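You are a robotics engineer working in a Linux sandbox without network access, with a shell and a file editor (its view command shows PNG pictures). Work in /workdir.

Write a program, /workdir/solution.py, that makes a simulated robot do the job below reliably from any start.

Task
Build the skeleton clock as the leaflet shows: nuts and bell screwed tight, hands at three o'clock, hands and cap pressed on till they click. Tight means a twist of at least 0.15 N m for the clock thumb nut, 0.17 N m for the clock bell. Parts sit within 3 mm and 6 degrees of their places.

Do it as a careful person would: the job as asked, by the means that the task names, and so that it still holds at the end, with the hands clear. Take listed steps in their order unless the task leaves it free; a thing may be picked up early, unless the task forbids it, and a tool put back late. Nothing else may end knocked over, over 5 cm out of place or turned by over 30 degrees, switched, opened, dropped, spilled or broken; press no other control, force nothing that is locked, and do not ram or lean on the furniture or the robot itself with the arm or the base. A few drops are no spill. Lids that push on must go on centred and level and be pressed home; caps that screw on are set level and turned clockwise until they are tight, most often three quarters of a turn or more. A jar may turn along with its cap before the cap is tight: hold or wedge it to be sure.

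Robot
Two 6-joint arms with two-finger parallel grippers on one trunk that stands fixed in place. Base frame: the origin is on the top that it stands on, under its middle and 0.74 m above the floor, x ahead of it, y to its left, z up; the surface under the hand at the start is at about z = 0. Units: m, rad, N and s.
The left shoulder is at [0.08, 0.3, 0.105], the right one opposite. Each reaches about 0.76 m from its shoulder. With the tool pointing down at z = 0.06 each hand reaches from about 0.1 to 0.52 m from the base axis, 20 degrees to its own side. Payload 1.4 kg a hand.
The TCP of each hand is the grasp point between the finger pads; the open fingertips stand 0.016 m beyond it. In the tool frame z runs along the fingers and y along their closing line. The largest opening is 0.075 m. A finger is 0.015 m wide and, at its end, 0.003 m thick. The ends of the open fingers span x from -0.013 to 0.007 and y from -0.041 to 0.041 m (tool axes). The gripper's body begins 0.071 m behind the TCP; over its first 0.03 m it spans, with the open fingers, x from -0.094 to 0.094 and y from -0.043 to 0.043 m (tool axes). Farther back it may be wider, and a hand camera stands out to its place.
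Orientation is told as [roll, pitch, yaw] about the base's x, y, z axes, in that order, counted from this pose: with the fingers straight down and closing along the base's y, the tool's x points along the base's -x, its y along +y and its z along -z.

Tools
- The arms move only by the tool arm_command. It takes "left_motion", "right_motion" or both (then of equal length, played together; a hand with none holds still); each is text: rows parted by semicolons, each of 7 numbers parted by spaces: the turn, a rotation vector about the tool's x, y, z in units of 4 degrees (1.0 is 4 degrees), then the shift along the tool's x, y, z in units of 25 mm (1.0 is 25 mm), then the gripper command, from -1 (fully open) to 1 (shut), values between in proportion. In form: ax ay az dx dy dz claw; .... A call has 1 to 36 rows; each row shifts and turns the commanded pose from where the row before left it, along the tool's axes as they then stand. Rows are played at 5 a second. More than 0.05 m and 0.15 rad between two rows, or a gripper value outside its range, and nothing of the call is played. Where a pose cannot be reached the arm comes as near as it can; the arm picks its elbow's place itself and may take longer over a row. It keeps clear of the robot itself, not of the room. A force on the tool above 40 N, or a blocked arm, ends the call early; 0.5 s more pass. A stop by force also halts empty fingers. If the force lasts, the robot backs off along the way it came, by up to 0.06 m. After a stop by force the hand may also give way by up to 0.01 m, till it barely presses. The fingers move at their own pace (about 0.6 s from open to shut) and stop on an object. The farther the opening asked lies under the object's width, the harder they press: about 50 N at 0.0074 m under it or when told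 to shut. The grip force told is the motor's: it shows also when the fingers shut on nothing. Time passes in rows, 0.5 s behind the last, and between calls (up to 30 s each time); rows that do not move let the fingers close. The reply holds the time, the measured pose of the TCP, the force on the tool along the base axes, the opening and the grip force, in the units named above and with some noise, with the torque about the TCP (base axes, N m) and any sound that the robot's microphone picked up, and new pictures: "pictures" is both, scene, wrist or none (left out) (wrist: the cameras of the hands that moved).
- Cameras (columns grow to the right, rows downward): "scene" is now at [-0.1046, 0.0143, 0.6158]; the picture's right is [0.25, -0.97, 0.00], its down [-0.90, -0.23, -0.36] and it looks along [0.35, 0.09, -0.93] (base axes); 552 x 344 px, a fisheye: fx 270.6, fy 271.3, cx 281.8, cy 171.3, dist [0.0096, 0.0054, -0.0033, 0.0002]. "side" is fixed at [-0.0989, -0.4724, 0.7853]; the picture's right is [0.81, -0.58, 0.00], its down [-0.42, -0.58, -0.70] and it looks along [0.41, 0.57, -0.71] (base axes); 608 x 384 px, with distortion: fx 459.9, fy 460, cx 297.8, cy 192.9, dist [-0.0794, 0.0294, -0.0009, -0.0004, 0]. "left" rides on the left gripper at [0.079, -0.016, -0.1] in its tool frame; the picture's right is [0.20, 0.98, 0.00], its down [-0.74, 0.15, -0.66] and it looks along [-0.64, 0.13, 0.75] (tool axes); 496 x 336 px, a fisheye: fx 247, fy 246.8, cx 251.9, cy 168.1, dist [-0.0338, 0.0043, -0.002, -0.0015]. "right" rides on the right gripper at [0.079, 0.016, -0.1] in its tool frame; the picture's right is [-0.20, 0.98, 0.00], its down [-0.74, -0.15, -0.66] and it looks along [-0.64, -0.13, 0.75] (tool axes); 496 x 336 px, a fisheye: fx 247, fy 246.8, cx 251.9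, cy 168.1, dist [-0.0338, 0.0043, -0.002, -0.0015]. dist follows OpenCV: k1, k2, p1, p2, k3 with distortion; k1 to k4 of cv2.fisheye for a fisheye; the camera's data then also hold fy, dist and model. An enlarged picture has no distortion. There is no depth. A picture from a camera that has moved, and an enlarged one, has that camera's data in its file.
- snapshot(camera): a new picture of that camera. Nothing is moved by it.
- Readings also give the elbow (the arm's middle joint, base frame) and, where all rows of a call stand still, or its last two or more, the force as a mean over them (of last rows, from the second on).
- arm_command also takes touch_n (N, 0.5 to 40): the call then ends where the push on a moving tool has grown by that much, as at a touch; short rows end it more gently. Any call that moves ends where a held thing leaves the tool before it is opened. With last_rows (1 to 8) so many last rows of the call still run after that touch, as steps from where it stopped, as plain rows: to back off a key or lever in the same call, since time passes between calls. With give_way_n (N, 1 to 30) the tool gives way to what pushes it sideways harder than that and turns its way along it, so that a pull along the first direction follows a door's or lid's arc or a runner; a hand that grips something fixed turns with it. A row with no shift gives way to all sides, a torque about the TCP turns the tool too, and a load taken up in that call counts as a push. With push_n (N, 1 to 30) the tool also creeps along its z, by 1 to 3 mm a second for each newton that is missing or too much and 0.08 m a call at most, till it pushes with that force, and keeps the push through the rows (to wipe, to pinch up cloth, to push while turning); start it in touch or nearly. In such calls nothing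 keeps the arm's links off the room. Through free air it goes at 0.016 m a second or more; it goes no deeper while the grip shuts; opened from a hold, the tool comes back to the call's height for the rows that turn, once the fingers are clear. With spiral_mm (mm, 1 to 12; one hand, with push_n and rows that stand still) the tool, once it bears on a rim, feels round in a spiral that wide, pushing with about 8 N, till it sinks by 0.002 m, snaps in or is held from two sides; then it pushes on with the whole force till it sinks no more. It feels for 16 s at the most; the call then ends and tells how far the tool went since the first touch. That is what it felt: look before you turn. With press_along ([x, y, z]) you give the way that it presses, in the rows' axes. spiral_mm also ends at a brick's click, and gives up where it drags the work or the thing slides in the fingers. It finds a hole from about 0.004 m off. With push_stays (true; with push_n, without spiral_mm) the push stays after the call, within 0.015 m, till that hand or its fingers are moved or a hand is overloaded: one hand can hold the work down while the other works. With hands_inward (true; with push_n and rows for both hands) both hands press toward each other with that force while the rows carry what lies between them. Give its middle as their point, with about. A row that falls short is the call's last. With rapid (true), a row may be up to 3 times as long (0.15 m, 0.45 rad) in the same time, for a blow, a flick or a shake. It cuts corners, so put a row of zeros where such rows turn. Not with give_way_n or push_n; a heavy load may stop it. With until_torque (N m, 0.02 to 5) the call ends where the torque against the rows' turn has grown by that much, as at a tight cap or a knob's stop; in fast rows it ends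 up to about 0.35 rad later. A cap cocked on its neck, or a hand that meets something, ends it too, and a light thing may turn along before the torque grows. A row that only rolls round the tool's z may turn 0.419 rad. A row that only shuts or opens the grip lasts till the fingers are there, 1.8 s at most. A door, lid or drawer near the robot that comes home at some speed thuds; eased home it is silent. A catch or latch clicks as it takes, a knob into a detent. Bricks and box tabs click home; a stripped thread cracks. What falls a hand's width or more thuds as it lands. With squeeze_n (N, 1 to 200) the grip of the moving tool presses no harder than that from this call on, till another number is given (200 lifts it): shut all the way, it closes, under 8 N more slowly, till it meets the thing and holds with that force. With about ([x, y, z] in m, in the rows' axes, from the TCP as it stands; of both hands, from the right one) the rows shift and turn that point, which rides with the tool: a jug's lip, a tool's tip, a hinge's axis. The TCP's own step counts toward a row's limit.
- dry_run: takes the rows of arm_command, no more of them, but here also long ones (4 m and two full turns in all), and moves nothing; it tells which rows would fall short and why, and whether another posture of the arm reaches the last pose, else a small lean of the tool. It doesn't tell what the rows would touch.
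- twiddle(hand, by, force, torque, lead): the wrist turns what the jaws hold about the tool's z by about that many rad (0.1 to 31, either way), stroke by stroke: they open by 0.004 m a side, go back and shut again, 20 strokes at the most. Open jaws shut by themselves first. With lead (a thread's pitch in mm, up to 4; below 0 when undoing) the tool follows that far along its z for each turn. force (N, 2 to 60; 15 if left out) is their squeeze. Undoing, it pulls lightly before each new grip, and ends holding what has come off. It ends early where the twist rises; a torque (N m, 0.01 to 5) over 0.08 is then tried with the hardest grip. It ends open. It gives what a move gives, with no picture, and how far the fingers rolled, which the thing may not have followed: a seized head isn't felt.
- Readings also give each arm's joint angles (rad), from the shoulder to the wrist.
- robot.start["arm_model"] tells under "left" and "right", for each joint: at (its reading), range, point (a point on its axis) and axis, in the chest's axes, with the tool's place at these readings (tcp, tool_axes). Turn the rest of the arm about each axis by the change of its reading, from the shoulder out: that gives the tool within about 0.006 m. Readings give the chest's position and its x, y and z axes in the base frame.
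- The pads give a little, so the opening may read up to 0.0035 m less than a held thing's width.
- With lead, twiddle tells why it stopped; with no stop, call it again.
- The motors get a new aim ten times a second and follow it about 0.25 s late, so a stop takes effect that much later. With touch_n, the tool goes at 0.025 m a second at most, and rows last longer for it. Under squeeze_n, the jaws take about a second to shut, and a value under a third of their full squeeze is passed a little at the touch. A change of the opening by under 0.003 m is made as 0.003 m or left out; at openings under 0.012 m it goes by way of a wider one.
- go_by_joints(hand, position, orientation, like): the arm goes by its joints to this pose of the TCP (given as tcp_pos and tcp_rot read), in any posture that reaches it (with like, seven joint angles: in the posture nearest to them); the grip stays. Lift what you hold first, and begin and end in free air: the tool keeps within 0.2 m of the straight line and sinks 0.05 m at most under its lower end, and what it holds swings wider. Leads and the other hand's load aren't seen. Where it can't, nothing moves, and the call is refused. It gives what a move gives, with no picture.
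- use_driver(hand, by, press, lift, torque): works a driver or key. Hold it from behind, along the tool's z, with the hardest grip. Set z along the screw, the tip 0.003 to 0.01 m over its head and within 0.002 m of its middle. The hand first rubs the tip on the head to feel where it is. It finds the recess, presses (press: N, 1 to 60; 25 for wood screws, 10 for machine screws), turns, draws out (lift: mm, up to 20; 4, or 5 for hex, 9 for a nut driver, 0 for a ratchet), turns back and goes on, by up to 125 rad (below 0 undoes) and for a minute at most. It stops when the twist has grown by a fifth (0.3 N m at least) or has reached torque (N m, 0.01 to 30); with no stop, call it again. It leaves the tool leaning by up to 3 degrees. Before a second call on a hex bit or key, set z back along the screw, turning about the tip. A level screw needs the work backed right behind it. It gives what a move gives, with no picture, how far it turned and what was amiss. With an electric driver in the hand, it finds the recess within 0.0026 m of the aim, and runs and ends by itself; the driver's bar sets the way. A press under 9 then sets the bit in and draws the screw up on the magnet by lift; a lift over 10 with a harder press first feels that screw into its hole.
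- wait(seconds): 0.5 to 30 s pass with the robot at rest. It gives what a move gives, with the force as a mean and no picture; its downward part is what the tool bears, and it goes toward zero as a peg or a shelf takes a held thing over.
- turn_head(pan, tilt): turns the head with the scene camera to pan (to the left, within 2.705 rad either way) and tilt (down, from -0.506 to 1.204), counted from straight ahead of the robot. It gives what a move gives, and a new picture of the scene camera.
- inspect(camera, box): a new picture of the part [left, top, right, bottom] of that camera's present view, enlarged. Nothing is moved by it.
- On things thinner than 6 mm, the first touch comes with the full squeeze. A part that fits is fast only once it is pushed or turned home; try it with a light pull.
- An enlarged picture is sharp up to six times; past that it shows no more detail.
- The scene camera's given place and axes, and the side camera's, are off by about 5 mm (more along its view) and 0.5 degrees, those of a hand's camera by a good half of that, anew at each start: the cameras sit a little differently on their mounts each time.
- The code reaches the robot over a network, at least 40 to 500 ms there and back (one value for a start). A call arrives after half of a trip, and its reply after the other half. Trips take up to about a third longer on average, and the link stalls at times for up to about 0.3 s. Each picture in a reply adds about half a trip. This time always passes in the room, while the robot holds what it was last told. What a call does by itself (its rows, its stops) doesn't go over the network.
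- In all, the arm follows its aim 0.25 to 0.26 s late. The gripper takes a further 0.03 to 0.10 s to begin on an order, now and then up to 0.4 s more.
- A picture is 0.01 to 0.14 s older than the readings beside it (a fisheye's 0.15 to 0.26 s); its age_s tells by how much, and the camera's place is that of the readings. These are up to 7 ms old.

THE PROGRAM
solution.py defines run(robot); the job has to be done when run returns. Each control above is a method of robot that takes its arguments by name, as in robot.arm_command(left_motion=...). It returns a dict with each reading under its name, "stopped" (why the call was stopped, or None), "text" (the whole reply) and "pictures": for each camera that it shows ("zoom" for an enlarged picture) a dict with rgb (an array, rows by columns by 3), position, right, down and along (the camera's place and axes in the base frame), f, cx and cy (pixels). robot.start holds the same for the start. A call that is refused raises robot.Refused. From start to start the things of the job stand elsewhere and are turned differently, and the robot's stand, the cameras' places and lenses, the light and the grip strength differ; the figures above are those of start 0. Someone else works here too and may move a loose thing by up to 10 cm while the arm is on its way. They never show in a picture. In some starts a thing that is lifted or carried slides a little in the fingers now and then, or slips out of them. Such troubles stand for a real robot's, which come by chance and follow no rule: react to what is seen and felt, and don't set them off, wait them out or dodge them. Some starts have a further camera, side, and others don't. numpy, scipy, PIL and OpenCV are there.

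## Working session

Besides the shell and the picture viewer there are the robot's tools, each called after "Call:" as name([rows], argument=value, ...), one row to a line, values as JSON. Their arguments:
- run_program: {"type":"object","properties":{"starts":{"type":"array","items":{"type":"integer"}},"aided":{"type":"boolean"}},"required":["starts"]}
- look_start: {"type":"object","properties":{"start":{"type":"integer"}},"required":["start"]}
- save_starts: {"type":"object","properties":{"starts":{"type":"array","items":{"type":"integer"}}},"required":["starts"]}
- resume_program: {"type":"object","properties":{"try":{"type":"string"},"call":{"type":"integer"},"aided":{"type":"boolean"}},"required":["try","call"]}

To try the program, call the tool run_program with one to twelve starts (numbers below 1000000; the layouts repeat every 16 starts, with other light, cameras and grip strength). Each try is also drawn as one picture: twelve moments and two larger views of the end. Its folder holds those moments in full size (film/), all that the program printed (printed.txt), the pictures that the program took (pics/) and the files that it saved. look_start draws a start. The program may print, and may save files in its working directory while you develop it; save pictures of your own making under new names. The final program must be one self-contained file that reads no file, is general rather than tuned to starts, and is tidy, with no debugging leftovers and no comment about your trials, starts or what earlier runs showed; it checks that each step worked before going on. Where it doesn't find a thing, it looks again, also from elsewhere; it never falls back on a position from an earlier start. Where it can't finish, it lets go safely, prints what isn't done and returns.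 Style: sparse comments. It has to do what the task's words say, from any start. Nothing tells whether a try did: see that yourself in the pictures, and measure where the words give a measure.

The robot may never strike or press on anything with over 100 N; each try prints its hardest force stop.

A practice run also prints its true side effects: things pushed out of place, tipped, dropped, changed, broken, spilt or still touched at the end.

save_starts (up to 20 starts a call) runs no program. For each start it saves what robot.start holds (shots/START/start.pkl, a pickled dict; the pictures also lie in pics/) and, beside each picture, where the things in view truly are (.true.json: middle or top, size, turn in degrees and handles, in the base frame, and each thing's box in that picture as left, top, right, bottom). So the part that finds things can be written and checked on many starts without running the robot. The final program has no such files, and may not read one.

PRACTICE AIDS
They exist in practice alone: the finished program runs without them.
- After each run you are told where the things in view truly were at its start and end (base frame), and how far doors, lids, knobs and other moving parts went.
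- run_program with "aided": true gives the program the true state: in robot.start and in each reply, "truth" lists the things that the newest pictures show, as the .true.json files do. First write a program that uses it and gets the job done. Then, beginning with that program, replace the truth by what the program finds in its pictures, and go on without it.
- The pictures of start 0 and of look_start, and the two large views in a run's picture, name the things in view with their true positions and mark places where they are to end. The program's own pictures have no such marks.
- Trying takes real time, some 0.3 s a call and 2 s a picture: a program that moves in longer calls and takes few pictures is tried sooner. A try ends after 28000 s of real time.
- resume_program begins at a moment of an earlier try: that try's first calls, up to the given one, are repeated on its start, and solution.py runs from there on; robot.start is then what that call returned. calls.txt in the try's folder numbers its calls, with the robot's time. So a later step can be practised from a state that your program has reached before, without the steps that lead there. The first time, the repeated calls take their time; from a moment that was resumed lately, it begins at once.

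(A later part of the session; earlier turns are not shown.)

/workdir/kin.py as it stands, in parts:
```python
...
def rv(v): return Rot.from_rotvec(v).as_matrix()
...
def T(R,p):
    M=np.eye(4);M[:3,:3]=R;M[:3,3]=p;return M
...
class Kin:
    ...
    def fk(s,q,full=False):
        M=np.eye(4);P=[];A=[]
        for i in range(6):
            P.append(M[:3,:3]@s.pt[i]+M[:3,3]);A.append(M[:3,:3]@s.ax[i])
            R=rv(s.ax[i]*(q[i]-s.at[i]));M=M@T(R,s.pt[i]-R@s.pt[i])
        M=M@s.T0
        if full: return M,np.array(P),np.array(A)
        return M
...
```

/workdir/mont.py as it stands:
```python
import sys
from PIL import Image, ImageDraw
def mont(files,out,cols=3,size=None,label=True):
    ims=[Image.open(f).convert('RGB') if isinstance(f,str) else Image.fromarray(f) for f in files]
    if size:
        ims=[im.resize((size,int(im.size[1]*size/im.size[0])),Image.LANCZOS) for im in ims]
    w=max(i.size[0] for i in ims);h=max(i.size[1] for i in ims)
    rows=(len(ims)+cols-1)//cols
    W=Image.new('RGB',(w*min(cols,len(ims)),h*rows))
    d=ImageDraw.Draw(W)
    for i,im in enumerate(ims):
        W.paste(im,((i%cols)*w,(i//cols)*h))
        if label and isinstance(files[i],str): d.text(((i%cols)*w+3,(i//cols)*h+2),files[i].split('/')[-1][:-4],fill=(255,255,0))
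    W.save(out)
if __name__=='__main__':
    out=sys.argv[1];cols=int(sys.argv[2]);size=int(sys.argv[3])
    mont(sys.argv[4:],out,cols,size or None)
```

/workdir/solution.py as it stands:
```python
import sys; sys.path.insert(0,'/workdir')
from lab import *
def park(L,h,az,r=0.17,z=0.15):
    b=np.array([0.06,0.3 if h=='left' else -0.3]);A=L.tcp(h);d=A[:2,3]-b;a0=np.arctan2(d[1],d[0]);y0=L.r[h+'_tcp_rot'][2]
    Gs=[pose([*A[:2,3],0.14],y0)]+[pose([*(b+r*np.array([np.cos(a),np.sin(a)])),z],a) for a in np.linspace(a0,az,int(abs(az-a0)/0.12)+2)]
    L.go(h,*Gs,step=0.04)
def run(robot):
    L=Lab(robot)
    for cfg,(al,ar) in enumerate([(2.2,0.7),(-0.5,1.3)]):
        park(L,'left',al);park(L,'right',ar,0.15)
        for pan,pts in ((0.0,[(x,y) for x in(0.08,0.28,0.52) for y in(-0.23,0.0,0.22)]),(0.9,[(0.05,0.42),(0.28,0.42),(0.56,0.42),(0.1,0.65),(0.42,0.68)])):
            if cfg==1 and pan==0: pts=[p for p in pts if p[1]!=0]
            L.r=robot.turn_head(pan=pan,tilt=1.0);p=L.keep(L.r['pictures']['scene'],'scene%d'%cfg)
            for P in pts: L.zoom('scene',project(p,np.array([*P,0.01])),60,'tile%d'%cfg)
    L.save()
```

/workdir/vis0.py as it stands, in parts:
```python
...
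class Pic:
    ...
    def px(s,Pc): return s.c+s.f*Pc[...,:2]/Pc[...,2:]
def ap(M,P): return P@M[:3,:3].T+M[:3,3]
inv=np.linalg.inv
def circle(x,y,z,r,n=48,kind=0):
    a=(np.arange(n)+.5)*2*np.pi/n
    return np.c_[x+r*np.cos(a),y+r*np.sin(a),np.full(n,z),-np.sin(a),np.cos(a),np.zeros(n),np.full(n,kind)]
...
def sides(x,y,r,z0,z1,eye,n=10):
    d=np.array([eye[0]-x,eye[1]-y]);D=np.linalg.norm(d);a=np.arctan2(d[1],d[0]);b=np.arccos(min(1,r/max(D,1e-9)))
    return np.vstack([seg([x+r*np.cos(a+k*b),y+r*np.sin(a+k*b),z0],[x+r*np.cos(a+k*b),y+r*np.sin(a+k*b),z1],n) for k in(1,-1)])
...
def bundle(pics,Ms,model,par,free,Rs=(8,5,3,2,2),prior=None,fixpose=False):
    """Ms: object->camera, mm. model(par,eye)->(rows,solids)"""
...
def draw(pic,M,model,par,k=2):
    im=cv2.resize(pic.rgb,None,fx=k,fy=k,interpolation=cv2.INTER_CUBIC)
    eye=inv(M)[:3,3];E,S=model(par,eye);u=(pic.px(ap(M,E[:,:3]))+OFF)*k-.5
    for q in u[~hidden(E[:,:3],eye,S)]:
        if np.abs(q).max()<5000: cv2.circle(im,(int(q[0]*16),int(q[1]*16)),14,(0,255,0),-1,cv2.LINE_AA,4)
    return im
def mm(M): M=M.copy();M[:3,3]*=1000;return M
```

```bash
cd /workdir; for d in $(ls -d runs/* | tail -8); do echo $d $(stat -c %y $d/solution.py | cut -c12-19) $(stat -c %y $d/film.png | cut -c12-19); done
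```

```text
runs/008_start0 15:18:18 00:00:00
runs/008_start1 15:18:38 00:00:00
runs/008_start2 15:18:38 00:00:00
runs/008_start3 15:18:21 00:00:00
runs/008_start4 15:18:21 00:00:00
runs/008_start5 15:18:39 00:00:00
runs/008_start6 15:18:21 00:00:00
runs/008_start7 15:18:40 00:00:00
```

Call:
run_program(starts=[8,9,10,11,12,13,14,15])

```text
start 8: the program ran to its end; ended at 28 s after 33 calls; force stops 0; side effects: none; picture: runs/009_start8/film.png
truly, at the start (base frame, m): spring barrel middle [0.097, 0.504, 0.008], turned 61.0 degrees; large brass wheel middle [0.411, 0.353, 0.027], turned 119.0 degrees; copper wheel middle [0.416, 0.265, 0.029], turned -99.0 degrees; steel escape wheel middle [0.253, 0.285, 0.031], turned 4.0 degrees; blue anchor middle [0.172, 0.192, 0.021], turned -92.0 degrees; clock pillar middle [0.562, 0.379, 0.022], turned -11.0 degrees; clock pillar middle [0.171, 0.381, 0.008], turned -92.0 degrees; clock pillar middle [0.174, 0.532, 0.022], turned 44.0 degrees; clock pillar middle [0.5, 0.343, 0.022], turned 83.0 degrees; front plate middle [0.401, -0.055, 0.014], turned -99.0 degrees; enamel clock face middle [0.4, -0.21, 0.013], turned -79.0 degrees; clock thumb nut middle [0.265, -0.041, 0.007], turned 31.0 degrees; clock thumb nut middle [0.201, -0.001, 0.007], turned -121.0 degrees; clock thumb nut middle [0.168, -0.092, 0.007], turned -92.0 degrees; clock thumb nut middle [0.148, -0.225, 0.007], turned 56.0 degrees; short hour hand middle [0.178, -0.14, 0.005], turned -85.0 degrees
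truly, at the end (base frame, m): spring barrel middle [0.097, 0.504, 0.008], turned 61.0 degrees; large brass wheel middle [0.411, 0.353, 0.027], turned 119.0 degrees; copper wheel middle [0.416, 0.265, 0.029], turned -99.0 degrees; steel escape wheel middle [0.253, 0.285, 0.031], turned 4.0 degrees; blue anchor middle [0.172, 0.192, 0.021], turned -92.0 degrees; clock pillar middle [0.562, 0.379, 0.022], turned -11.0 degrees; clock pillar middle [0.171, 0.381, 0.008], turned -92.0 degrees; clock pillar middle [0.174, 0.532, 0.022], turned 44.0 degrees; clock pillar middle [0.5, 0.343, 0.022], turned 83.0 degrees; front plate middle [0.401, -0.055, 0.014], turned -99.0 degrees; enamel clock face middle [0.4, -0.21, 0.013], turned -79.0 degrees; clock thumb nut middle [0.265, -0.041, 0.007], turned 31.0 degrees; clock thumb nut middle [0.201, -0.001, 0.007], turned -121.0 degrees; clock thumb nut middle [0.168, -0.092, 0.007], turned -92.0 degrees; clock thumb nut middle [0.148, -0.225, 0.007], turned 56.0 degrees; short hour hand middle [0.178, -0.14, 0.005], turned -85.0 degrees

start 9: the program ran to its end; ended at 27 s after 33 calls; force stops 0; side effects: none; picture: runs/009_start9/film.png
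truly, at the start (base frame, m): spring barrel middle [0.186, 0.487, 0.014], turned 169.0 degrees; large brass wheel middle [0.433, 0.278, 0.018], turned 109.0 degrees; copper wheel middle [0.331, 0.366, 0.029], turned -20.0 degrees; steel escape wheel middle [0.105, 0.18, 0.021], turned 105.0 degrees; blue anchor middle [0.373, 0.561, 0.021], turned -34.0 degrees; clock pillar middle [0.347, 0.303, 0.032], turned 180.0 degrees; clock pillar middle [0.475, 0.483, 0.022], turned -135.0 degrees; clock pillar middle [0.138, 0.287, 0.022], turned -120.0 degrees; clock pillar middle [0.127, 0.118, 0.022], turned 11.0 degrees; front plate middle [0.394, -0.043, 0.014], turned -87.0 degrees; enamel clock face middle [0.458, -0.187, 0.015], turned -84.0 degrees; clock thumb nut middle [0.122, 0.035, 0.007], turned 62.0 degrees; clock thumb nut middle [0.257, -0.013, 0.007], turned 65.0 degrees; clock thumb nut middle [0.183, -0.027, 0.007], turned -70.0 degrees; clock thumb nut middle [0.079, -0.107, 0.007], turned 149.0 degrees; short hour hand middle [0.194, -0.147, 0.005], turned -100.0 degrees
truly, at the end (base frame, m): spring barrel middle [0.186, 0.487, 0.014], turned 169.0 degrees; large brass wheel middle [0.433, 0.278, 0.018], turned 109.0 degrees; copper wheel middle [0.331, 0.366, 0.029], turned -20.0 degrees; steel escape wheel middle [0.105, 0.18, 0.021], turned 105.0 degrees; blue anchor middle [0.373, 0.561, 0.021], turned -34.0 degrees; clock pillar middle [0.347, 0.303, 0.032], turned 180.0 degrees; clock pillar middle [0.475, 0.483, 0.022], turned -135.0 degrees; clock pillar middle [0.138, 0.287, 0.022], turned -120.0 degrees; clock pillar middle [0.127, 0.118, 0.022], turned 11.0 degrees; front plate middle [0.394, -0.043, 0.014], turned -87.0 degrees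; enamel clock face middle [0.458, -0.187, 0.015], turned -84.0 degrees; clock thumb nut middle [0.122, 0.035, 0.007], turned 62.0 degrees; clock thumb nut middle [0.257, -0.013, 0.007], turned 65.0 degrees; clock thumb nut middle [0.183, -0.027, 0.007], turned -70.0 degrees; clock thumb nut middle [0.079, -0.107, 0.007], turned 149.0 degrees; short hour hand middle [0.194, -0.147, 0.005], turned -100.0 degrees

start 10: the program ran to its end; ended at 25 s after 33 calls; force stops 0; side effects: none; picture: runs/009_start10/film.png
truly, at the start (base frame, m): spring barrel middle [0.363, 0.451, 0.018], turned -58.0 degrees; large brass wheel middle [0.616, 0.495, 0.017], turned 88.0 degrees; copper wheel middle [0.155, 0.456, 0.019], turned -164.0 degrees; steel escape wheel middle [0.02, 0.557, 0.021], turned -62.0 degrees; blue anchor middle [0.392, 0.049, 0.019], turned 157.0 degrees; clock pillar middle [0.236, 0.483, 0.032], turned 47.0 degrees; clock pillar middle [0.523, 0.556, 0.022], turned -112.0 degrees; clock pillar middle [0.463, 0.342, 0.022], turned -11.0 degrees; clock pillar middle [0.492, 0.137, 0.022], turned 86.0 degrees; front plate middle [0.374, 0.052, 0.014], turned -90.0 degrees; enamel clock face middle [0.438, -0.092, 0.015], turned -86.0 degrees; clock thumb nut middle [0.147, 0.193, 0.007], turned 112.0 degrees; clock thumb nut middle [0.187, 0.092, 0.007], turned -132.0 degrees; clock thumb nut middle [0.12, 0.018, 0.007], turned -13.0 degrees; clock thumb nut middle [0.187, 0.011, 0.007], turned -6.0 degrees; short hour hand middle [0.246, -0.033, 0.005], turned 143.0 degrees
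truly, at the end (base frame, m): spring barrel middle [0.363, 0.451, 0.018], turned -58.0 degrees; large brass wheel middle [0.616, 0.495, 0.017], turned 88.0 degrees; copper wheel middle [0.155, 0.456, 0.019], turned -164.0 degrees; steel escape wheel middle [0.02, 0.557, 0.021], turned -62.0 degrees; blue anchor middle [0.392, 0.049, 0.019], turned 157.0 degrees; clock pillar middle [0.236, 0.483, 0.032], turned 47.0 degrees; clock pillar middle [0.523, 0.556, 0.022], turned -112.0 degrees; clock pillar middle [0.463, 0.342, 0.022], turned -11.0 degrees; clock pillar middle [0.492, 0.137, 0.022], turned 86.0 degrees; front plate middle [0.374, 0.052, 0.014], turned -90.0 degrees; enamel clock face middle [0.438, -0.092, 0.015], turned -86.0 degrees; clock thumb nut middle [0.147, 0.193, 0.007], turned 112.0 degrees; clock thumb nut middle [0.187, 0.092, 0.007], turned -132.0 degrees; clock thumb nut middle [0.12, 0.018, 0.007], turned -13.0 degrees; clock thumb nut middle [0.187, 0.011, 0.007], turned -6.0 degrees; short hour hand middle [0.246, -0.033, 0.005], turned 143.0 degrees

start 11: the program ran to its end; ended at 26 s after 33 calls; force stops 0; side effects: none; picture: runs/009_start11/film.png
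truly, at the start (base frame, m): spring barrel middle [0.317, 0.488, 0.018], turned -24.0 degrees; large brass wheel middle [0.4, 0.331, 0.027], turned -140.0 degrees; copper wheel middle [0.271, 0.318, 0.029], turned 60.0 degrees; steel escape wheel middle [0.128, 0.406, 0.021], turned -139.0 degrees; blue anchor middle [0.464, 0.244, 0.021], turned 10.0 degrees; clock pillar middle [0.385, 0.414, 0.032], turned 53.0 degrees; clock pillar middle [0.578, 0.463, 0.022], turned -95.0 degrees; clock pillar middle [0.072, 0.458, 0.022], turned -138.0 degrees; clock pillar middle [0.16, 0.193, 0.022], turned 137.0 degrees; front plate middle [0.388, -0.048, 0.014], turned -83.0 degrees; enamel clock face middle [0.417, -0.252, 0.015], turned -74.0 degrees; clock thumb nut middle [0.114, 0.088, 0.007], turned -58.0 degrees; clock thumb nut middle [0.102, 0.033, 0.007], turned 155.0 degrees; clock thumb nut middle [0.162, -0.096, 0.007], turned -98.0 degrees; clock thumb nut middle [0.22, -0.099, 0.007], turned 72.0 degrees; short hour hand middle [0.261, -0.202, 0.005], turned 45.0 degrees
truly, at the end (base frame, m): spring barrel middle [0.317, 0.488, 0.018], turned -24.0 degrees; large brass wheel middle [0.4, 0.331, 0.027], turned -140.0 degrees; copper wheel middle [0.271, 0.318, 0.029], turned 60.0 degrees; steel escape wheel middle [0.128, 0.406, 0.021], turned -139.0 degrees; blue anchor middle [0.464, 0.244, 0.021], turned 10.0 degrees; clock pillar middle [0.385, 0.414, 0.032], turned 53.0 degrees; clock pillar middle [0.578, 0.463, 0.022], turned -95.0 degrees; clock pillar middle [0.072, 0.458, 0.022], turned -138.0 degrees; clock pillar middle [0.16, 0.193, 0.022], turned 137.0 degrees; front plate middle [0.388, -0.048, 0.014], turned -83.0 degrees; enamel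 clock face middle [0.417, -0.252, 0.015], turned -74.0 degrees; clock thumb nut middle [0.114, 0.088, 0.007], turned -58.0 degrees; clock thumb nut middle [0.102, 0.033, 0.007], turned 155.0 degrees; clock thumb nut middle [0.162, -0.096, 0.007], turned -98.0 degrees; clock thumb nut middle [0.22, -0.099, 0.007], turned 72.0 degrees; short hour hand middle [0.261, -0.202, 0.005], turned 45.0 degrees

start 12: the program ran to its end; ended at 35 s after 33 calls; force stops 0; side effects: none; picture: runs/009_start12/film.png
truly, at the start (base frame, m): spring barrel middle [0.375, 0.45, 0.018], turned -90.0 degrees; large brass wheel middle [0.416, 0.343, 0.027], turned -130.0 degrees; copper wheel middle [0.137, 0.422, 0.019], turned -39.0 degrees; steel escape wheel middle [0.281, 0.477, 0.031], turned 14.0 degrees; blue anchor middle [0.154, 0.206, 0.021], turned 120.0 degrees; clock pillar middle [0.445, 0.56, 0.022], turned -54.0 degrees; clock pillar middle [0.65, 0.364, 0.022], turned 164.0 degrees; clock pillar middle [0.488, 0.228, 0.022], turned -135.0 degrees; clock pillar middle [0.209, 0.537, 0.022], turned 177.0 degrees; front plate middle [0.4, -0.061, 0.014], turned -90.0 degrees; enamel clock face middle [0.426, -0.255, 0.01], turned -171.0 degrees; clock thumb nut middle [0.174, 0.042, 0.007], turned 35.0 degrees; clock thumb nut middle [0.188, -0.068, 0.007], turned 67.0 degrees; clock thumb nut middle [0.267, -0.062, 0.007], turned -150.0 degrees; clock thumb nut middle [0.113, -0.223, 0.007], turned -101.0 degrees; short hour hand middle [0.264, -0.244, 0.005], turned 69.0 degrees
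truly, at the end (base frame, m): spring barrel middle [0.375, 0.45, 0.018], turned -90.0 degrees; large brass wheel middle [0.416, 0.343, 0.027], turned -130.0 degrees; copper wheel middle [0.137, 0.422, 0.019], turned -39.0 degrees; steel escape wheel middle [0.281, 0.477, 0.031], turned 14.0 degrees; blue anchor middle [0.154, 0.206, 0.021], turned 120.0 degrees; clock pillar middle [0.445, 0.56, 0.022], turned -54.0 degrees; clock pillar middle [0.65, 0.364, 0.022], turned 164.0 degrees; clock pillar middle [0.488, 0.228, 0.022], turned -135.0 degrees; clock pillar middle [0.209, 0.537, 0.022], turned 177.0 degrees; front plate middle [0.4, -0.061, 0.014], turned -90.0 degrees; enamel clock face middle [0.426, -0.255, 0.01], turned -171.0 degrees; clock thumb nut middle [0.174, 0.042, 0.007], turned 35.0 degrees; clock thumb nut middle [0.188, -0.068, 0.007], turned 67.0 degrees; clock thumb nut middle [0.267, -0.062, 0.007], turned -150.0 degrees; clock thumb nut middle [0.113, -0.223, 0.007], turned -101.0 degrees; short hour hand middle [0.264, -0.244, 0.005], turned 69.0 degrees

start 13: the program ran to its end; ended at 26 s after 33 calls; force stops 0; side effects: none; picture: runs/009_start13/film.png
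truly, at the start (base frame, m): spring barrel middle [0.615, 0.491, 0.008], turned -99.0 degrees; large brass wheel middle [0.061, 0.532, 0.017], turned -171.0 degrees; copper wheel middle [0.254, 0.542, 0.029], turned -169.0 degrees; steel escape wheel middle [0.132, 0.377, 0.021], turned -21.0 degrees; blue anchor middle [0.419, 0.367, 0.031], turned 97.0 degrees; clock pillar middle [0.098, 0.455, 0.022], turned -65.0 degrees; clock pillar middle [0.472, 0.586, 0.022], turned 134.0 degrees; clock pillar middle [0.166, 0.61, 0.022], turned 100.0 degrees; clock pillar middle [0.342, 0.337, 0.022], turned -88.0 degrees; front plate middle [0.398, 0.062, 0.014], turned -90.0 degrees; enamel clock face middle [0.438, -0.126, 0.015], turned -82.0 degrees; clock thumb nut middle [0.124, 0.144, 0.007], turned -160.0 degrees; clock thumb nut middle [0.159, 0.062, 0.007], turned -57.0 degrees; clock thumb nut middle [0.23, 0.086, 0.007], turned 143.0 degrees; clock thumb nut middle [0.076, 0.013, 0.007], turned -154.0 degrees; short hour hand middle [0.271, -0.076, 0.005], turned -68.0 degrees
truly, at the end (base frame, m): spring barrel middle [0.615, 0.491, 0.008], turned -99.0 degrees; large brass wheel middle [0.061, 0.532, 0.017], turned -171.0 degrees; copper wheel middle [0.254, 0.542, 0.029], turned -169.0 degrees; steel escape wheel middle [0.132, 0.377, 0.021], turned -21.0 degrees; blue anchor middle [0.419, 0.367, 0.031], turned 97.0 degrees; clock pillar middle [0.098, 0.455, 0.022], turned -65.0 degrees; clock pillar middle [0.472, 0.586, 0.022], turned 134.0 degrees; clock pillar middle [0.166, 0.61, 0.022], turned 100.0 degrees; clock pillar middle [0.342, 0.337, 0.022], turned -88.0 degrees; front plate middle [0.398, 0.062, 0.014], turned -90.0 degrees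; enamel clock face middle [0.438, -0.126, 0.015], turned -82.0 degrees; clock thumb nut middle [0.124, 0.144, 0.007], turned -160.0 degrees; clock thumb nut middle [0.159, 0.062, 0.007], turned -57.0 degrees; clock thumb nut middle [0.23, 0.086, 0.007], turned 143.0 degrees; clock thumb nut middle [0.076, 0.013, 0.007], turned -154.0 degrees; short hour hand middle [0.271, -0.076, 0.005], turned -68.0 degrees

start 14: the program ran to its end; ended at 27 s after 33 calls; force stops 0; side effects: none; picture: runs/009_start14/film.png
truly, at the start (base frame, m): spring barrel middle [0.361, 0.244, 0.018], turned -89.0 degrees; large brass wheel middle [0.467, 0.213, 0.017], turned -82.0 degrees; copper wheel middle [0.147, 0.187, 0.019], turned 0.0 degrees; steel escape wheel middle [0.15, 0.295, 0.021], turned -158.0 degrees; blue anchor middle [0.463, 0.521, 0.021], turned 175.0 degrees; clock pillar middle [0.287, 0.414, 0.032], turned -153.0 degrees; clock pillar middle [0.292, 0.466, 0.022], turned 65.0 degrees; clock pillar middle [0.158, 0.46, 0.022], turned 102.0 degrees; clock pillar middle [0.17, -0.026, 0.022], turned -21.0 degrees; front plate middle [0.394, -0.112, 0.014], turned -76.0 degrees; enamel clock face middle [0.438, -0.304, 0.009], turned -175.0 degrees; clock thumb nut middle [0.251, -0.041, 0.007], turned 102.0 degrees; clock thumb nut middle [0.189, -0.125, 0.007], turned -4.0 degrees; clock thumb nut middle [0.231, -0.113, 0.007], turned 175.0 degrees; clock thumb nut middle [0.115, -0.187, 0.007], turned -169.0 degrees; short hour hand middle [0.261, -0.29, 0.005], turned -123.0 degrees
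truly, at the end (base frame, m): spring barrel middle [0.361, 0.244, 0.018], turned -89.0 degrees; large brass wheel middle [0.467, 0.213, 0.017], turned -82.0 degrees; copper wheel middle [0.147, 0.187, 0.019], turned 0.0 degrees; steel escape wheel middle [0.15, 0.295, 0.021], turned -158.0 degrees; blue anchor middle [0.463, 0.521, 0.021], turned 175.0 degrees; clock pillar middle [0.287, 0.414, 0.032], turned -153.0 degrees; clock pillar middle [0.292, 0.466, 0.022], turned 65.0 degrees; clock pillar middle [0.17, -0.026, 0.022], turned -21.0 degrees; front plate middle [0.394, -0.112, 0.014], turned -76.0 degrees; enamel clock face middle [0.438, -0.304, 0.009], turned -175.0 degrees; clock thumb nut middle [0.251, -0.041, 0.007], turned 102.0 degrees; clock thumb nut middle [0.189, -0.125, 0.007], turned -4.0 degrees; clock thumb nut middle [0.231, -0.113, 0.007], turned 175.0 degrees; clock thumb nut middle [0.115, -0.187, 0.007], turned -169.0 degrees; short hour hand middle [0.261, -0.29, 0.005], turned -123.0 degrees; long minute hand middle [0.327, -0.288, 0.005], turned -163.0 degrees

start 15: the program ran to its end; ended at 32 s after 33 calls; force stops 0; side effects: none; picture: runs/009_start15/film.png
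truly, at the start (base frame, m): spring barrel middle [0.297, 0.589, 0.018], turned -81.0 degrees; large brass wheel middle [0.136, 0.417, 0.017], turned -156.0 degrees; copper wheel middle [0.393, 0.43, 0.029], turned 120.0 degrees; steel escape wheel middle [0.098, 0.56, 0.021], turned -145.0 degrees; blue anchor middle [0.254, 0.384, 0.031], turned 126.0 degrees; clock pillar middle [0.377, 0.566, 0.032], turned 105.0 degrees; clock pillar middle [0.154, 0.513, 0.022], turned -39.0 degrees; clock pillar middle [0.376, 0.507, 0.032], turned 141.0 degrees; clock pillar middle [0.321, 0.509, 0.032], turned -162.0 degrees; front plate middle [0.38, 0.045, 0.014], turned -90.0 degrees; enamel clock face middle [0.407, -0.149, 0.012], turned -7.0 degrees; clock thumb nut middle [0.143, 0.083, 0.007], turned -17.0 degrees; clock thumb nut middle [0.234, 0.038, 0.007], turned -10.0 degrees; clock thumb nut middle [0.169, 0.017, 0.007], turned -179.0 degrees; clock thumb nut middle [0.15, -0.049, 0.007], turned -91.0 degrees; short hour hand middle [0.243, -0.062, 0.005], turned -129.0 degrees
truly, at the end (base frame, m): spring barrel middle [0.297, 0.589, 0.018], turned -81.0 degrees; large brass wheel middle [0.136, 0.417, 0.017], turned -156.0 degrees; copper wheel middle [0.393, 0.43, 0.029], turned 120.0 degrees; steel escape wheel middle [0.098, 0.56, 0.021], turned -145.0 degrees; blue anchor middle [0.254, 0.384, 0.031], turned 126.0 degrees; clock pillar middle [0.377, 0.566, 0.032], turned 105.0 degrees; clock pillar middle [0.154, 0.513, 0.022], turned -39.0 degrees; clock pillar middle [0.376, 0.507, 0.032], turned 141.0 degrees; clock pillar middle [0.321, 0.509, 0.032], turned -162.0 degrees; front plate middle [0.38, 0.045, 0.014], turned -90.0 degrees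; enamel clock face middle [0.407, -0.149, 0.012], turned -7.0 degrees; clock thumb nut middle [0.143, 0.083, 0.007], turned -17.0 degrees; clock thumb nut middle [0.234, 0.038, 0.007], turned -10.0 degrees; clock thumb nut middle [0.169, 0.017, 0.007], turned -179.0 degrees; clock thumb nut middle [0.15, -0.049, 0.007], turned -91.0 degrees; short hour hand middle [0.243, -0.062, 0.005], turned -129.0 degrees
```

```bash
cd /workdir
cat > mos.py <<'E'
from vis0 import *
from mont import mont
import sys
def logof(s): return pickle.load(open(f'runs/{"008" if s<8 else "009"}_start{s}/log.pkl','rb'))
def top(log,tags,res=.001,z=0.01,x0=-.1,x1=.78,y0=-.45,y1=.8):
    X,Y=np.meshgrid(np.arange(x1,x0,-res),np.arange(y1,y0,-res),indexing='ij');P=np.dstack([X,Y,np.full_like(X,z)])
    out=np.zeros(X.shape+(3,),np.uint8);best=np.zeros(X.shape)
    for e in log:
        if e['tag'] not in tags: continue
        p=Pic(e['pic']);u=p.px(ap(inv(p.C),P)).astype(np.float32);w=np.minimum(u,551-u).min(2)
        im=cv2.remap(p.rgb,u,None,cv2.INTER_LINEAR);m=w>best;out[m]=im[m];best[m]=w[m]
    return out
if __name__=='__main__':
    mont([top(logof(int(s)),('tile0',),res=.0014) for s in sys.argv[1:]],'v/a.png',2)
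E
python3 mos.py 3 9 10 12
```

```text
(no output)
```

View /workdir/v/a.png

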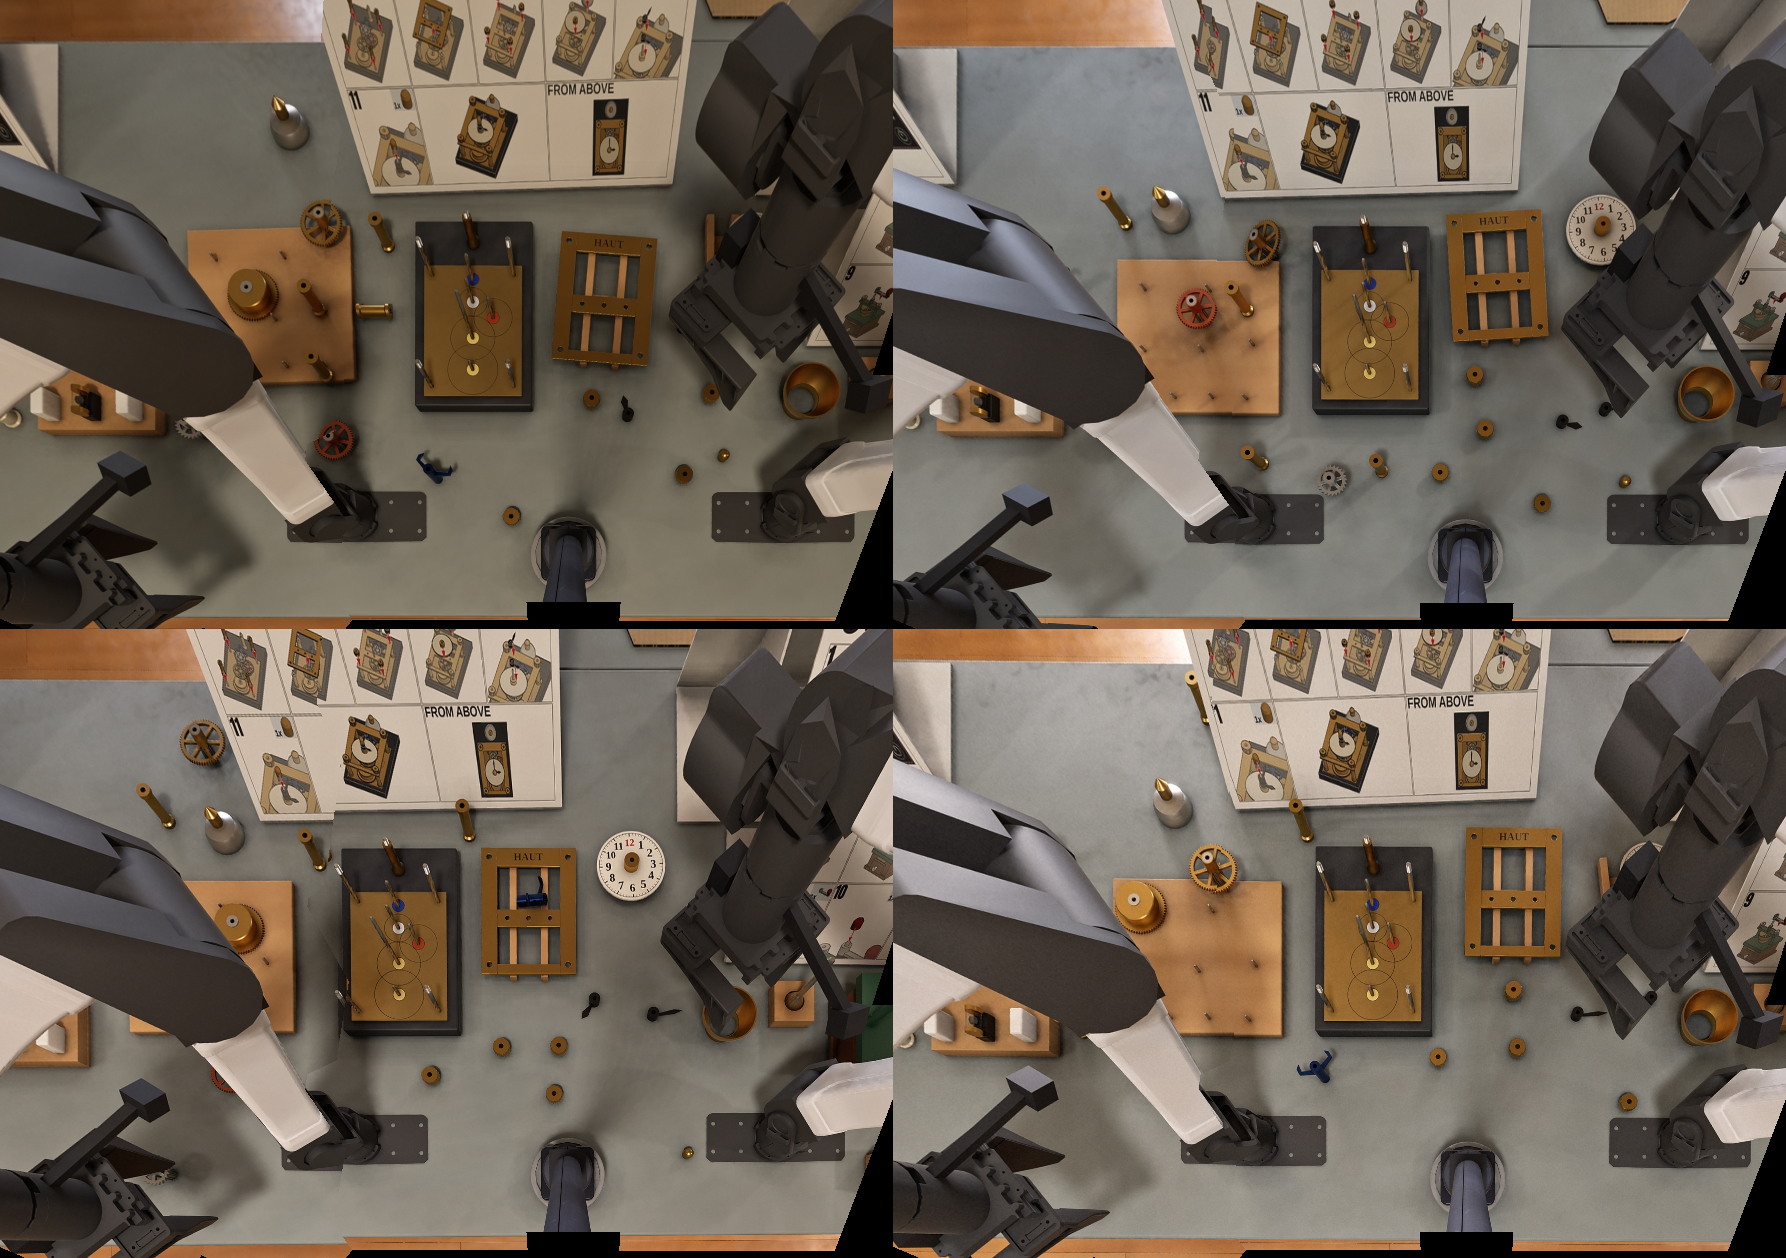

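```bash
cd /workdir
cat > geo1.py <<'E'
from vis0 import *
from mont import mont
import sys
log=pickle.load(open('runs/006_start0/log.pkl','rb'))
st=pickle.load(open('shots/0/start.pkl','rb'))
k=Kin(st['arm_model']['left'],np.array(st['chest position']))
def cam(e):
    C=Pic(e['pic']).C
    if e['tag'] in('nut','hour','minute','face','plate'): return C
    q=np.array(e['r']['left_joint angles'])[J]
    return k.fk(q+np.radians([-0.24,-0.01,0.57,2.49,-0.73,-0.15]))@inv(k.fk(q))@C
def init(e,u,h,z0,yaw=0):
    p=Pic(e['pic']);C=mm(cam(e));d=C[:3,:3]@np.r_[(np.array(u)-p.c)/p.f,1];P=C[:3,3]+d*(h+z0-C[2,3])/d[2]
    return inv(C)@T(rv([0,0,yaw]),P-[0,0,h])
def near(E,eye,x=0,y=0,sg=1): 
    E=E.copy();m=((E[:,:2]-[x,y])*(eye[:2]-E[:,:2])).sum(1)*sg>0
    return E
def wheel(q,eye):
    E=[circle(0,0,q['h'],q['rb']),circle(0,0,q['h'],q['rh']),circle(0,0,q['zw'],q['ri'],90),sides(0,0,q['rh'],q['zw']+2,q['h']-1,eye),circle(0,0,q['zw'],q['rh'])]
    if 'rs' in q:E.append(circle(0,0,q['h'],q['rs']))
    return np.vstack(E),[(0,0,q['rh']-.2,q['zw'],q['h'])]
def barrel(q,eye):
    return np.vstack([circle(0,0,q['h'],q['rb']),circle(0,0,q['h'],q['rs']),circle(0,0,q['h'],q['rt'],90),circle(0,0,q['zc'],q['rd'],90),circle(0,0,q['zw'],q['rd'],90)]),[(0,0,q['rd']-.3,0,q['zc'])]
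def pillar(q,eye):
    return np.vstack([circle(0,0,44,q['rb']),circle(0,0,44,q['rh']),circle(0,0,0,q['rh']),circle(0,0,q['z1'],q['rh']),circle(0,0,q['z2'],q['rm']),sides(0,0,q['rm'],8,36,eye,20)]),[(0,0,q['rh']-.2,41,44),(0,0,q['rm']-.2,0,44),(0,0,q['rh']-.2,0,q['z1'])]
def tube(q,eye):
    return np.vstack([circle(0,0,q['h'],q['rb']),circle(0,0,q['h'],q['rh']),circle(0,0,0,q['rh']),sides(0,0,q['rh'],1,q['h']-1,eye,12)]),[(0,0,q['rh']-.1,0,q['h'])]
def nut(q,eye):
    return np.vstack([circle(0,0,14,q['rb']),circle(0,0,14,q['rt']),circle(0,0,0,q['rh'])]),[(0,0,11.5,0,13)]
def face(q,eye):
    return np.vstack([circle(0,0,q['h'],q['rb']),circle(0,0,q['h'],q['rh']),circle(0,0,q['zw'],q['rh']),circle(0,0,q['zw'],q['R'],90),circle(0,0,q['zw'],q['Rl'],90,1),sides(0,0,q['rh'],q['zw']+1,q['h']-1,eye,6)]),[(0,0,q['rh']-.1,0,q['h'])]
def bell(q,eye):
    return np.vstack([circle(0,0,0,q['R']),circle(0,0,q['z1'],q['r1']),circle(0,0,q['z2'],q['rk']),circle(0,0,q['z3'],q['rk']),sides(0,0,q['rk'],q['z2'],q['z3'],eye,6)]),[(0,0,q['rk']-.1,0,q['z3']),(0,0,q['r1']-.2,0,q['z1'])]
jobs=dict(
 barrel=(barrel,dict(h=16,rb=2.9,rs=8,rt=25,rd=26,zc=15,zw=3),['rb','rs','rt','rd','zc','zw'],[(225,346),(277,312)],0),
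 brass=(wheel,dict(h=34,rb=2.8,rs=6,rh=7.5,zw=22,ri=23),['rb','rs','rh','zw','ri'],[(238,368),(251,330)],0),
 copper=(wheel,dict(h=38,rb=2.8,rs=6,rh=7.5,zw=26,ri=19.5),['rb','rs','rh','zw','ri'],[(280,392),(278,366)],0),
 escape=(wheel,dict(h=42,rb=2.8,rh=7.2,zw=30,ri=13.5),['rb','rh','zw','ri'],[(249,379),(247,365)],0),
 pillar=(pillar,dict(rb=3.4,rh=9,rm=7,z1=3,z2=5.5),['rb','rm','z1','z2'],[(278,398),(280,377)],10),
 anchor=(tube,dict(h=42,rb=2.8,rh=6.5),['rb','rh'],[(262,406),(275,371)],10),
 nut=(nut,dict(rb=3.2,rt=10.8,rh=11.9),['rb','rt'],[(220,350),(228,320)],0),
 hour=(tube,dict(h=10,rb=2.9,rh=8),['rb','h'],[(282,371),(283,331)],0),
 minute=(tube,dict(h=10,rb=2.9,rh=8),['rb','h'],[(128,348),(133,310)],0),
 face=(face,dict(h=17,rb=2.9,rh=10,zw=5,R=48,Rl=44.5),['rb','rh','zw','Rl'],[(242,306)],6))
if __name__=='__main__':
  ims=[]
  for name in sys.argv[1:]:
    model,par,free,us,z0=jobs[name]
    Z=[e for e in log if e['tag']==name];pics=[Pic(e['pic']) for e in Z]
    Ms=[init(e,u,par.get('h',44 if name=='pillar' else 14),z0) for e,u in zip(Z,us)]
    pr=np.array([.02,.02,.001,3,3,2])
    Ms,par=bundle(pics,Ms,model,par,[],Rs=(10,6),prior=pr)
    Ms,par=bundle(pics,Ms,model,par,free,Rs=(8,6,4,3,2),prior=pr)
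    print(name,{k:round(float(v),2) for k,v in par.items()},[(mm(cam(e))@M)[:3,3] for e,M in zip(Z,Ms)])
    im=draw(pics[-1],Ms[-1],model,par);u=pics[-1].px(ap(Ms[-1],np.array([0,0,par.get('h',30)*.6])))*2
    x,y=np.clip(u.astype(int)-250,0,492);ims.append(im[y:y+500,x:x+500])
  mont(ims,'v/a.png',4)
E
python3 geo1.py barrel brass copper escape pillar anchor nut hour minute face | grep -v median
```

```text
barrel {'h': 16.0, 'rb': 2.83, 'rs': 8.03, 'rt': 25.32, 'rd': 26.04, 'zc': 14.17, 'zw': 2.61} [array([421.56, 534.92,  -0.1 ]), array([421.36, 534.15,  -0.06])]
brass {'h': 34.0, 'rb': 2.66, 'rs': 6.05, 'rh': 7.2, 'zw': 21.49, 'ri': 23.02} [array([434.76, 261.  ,  12.27]), array([427.75, 261.97,  10.15])]
copper {'h': 38.0, 'rb': 2.75, 'rs': 6.22, 'rh': 7.36, 'zw': 26.21, 'ri': 19.61} [array([297.06, 506.  ,   8.16]), array([294.95, 503.8 ,   8.54])]
escape {'h': 42.0, 'rb': 2.74, 'rh': 7.41, 'zw': 31.05, 'ri': 13.69} [array([469.73, 340.66,   8.31]), array([467.25, 339.26,   7.36])]
pillar {'rb': 3.41, 'rh': 9.0, 'rm': 6.98, 'z1': 4.0, 'z2': 5.95} [array([289.14, 441.63,   9.12]), array([288.85, 441.15,   9.27])]
anchor {'h': 42.0, 'rb': 2.83, 'rh': 6.73} [array([348.44, 377.3 ,  12.92]), array([346.81, 377.6 ,  11.81])]
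nut {'rb': 3.4, 'rt': 11.18, 'rh': 11.9} [array([258.77, -62.52,  -0.14]), array([258.61, -61.34,  -1.08])]
hour {'h': 10.23, 'rb': 2.84, 'rh': 8.0} [array([219.9 , -99.86,   1.49]), array([219.82, -98.03,  -1.07])]
minute {'h': 10.29, 'rb': 2.84, 'rh': 8.0} [array([ 314.  , -171.98,   -0.26]), array([ 314.82, -170.14,   -2.26])]
face {'h': 17.0, 'rb': 3.08, 'rh': 10.43, 'zw': 8.1, 'R': 48.0, 'Rl': 44.42} [array([ 437.16, -238.19,    3.95])]
```

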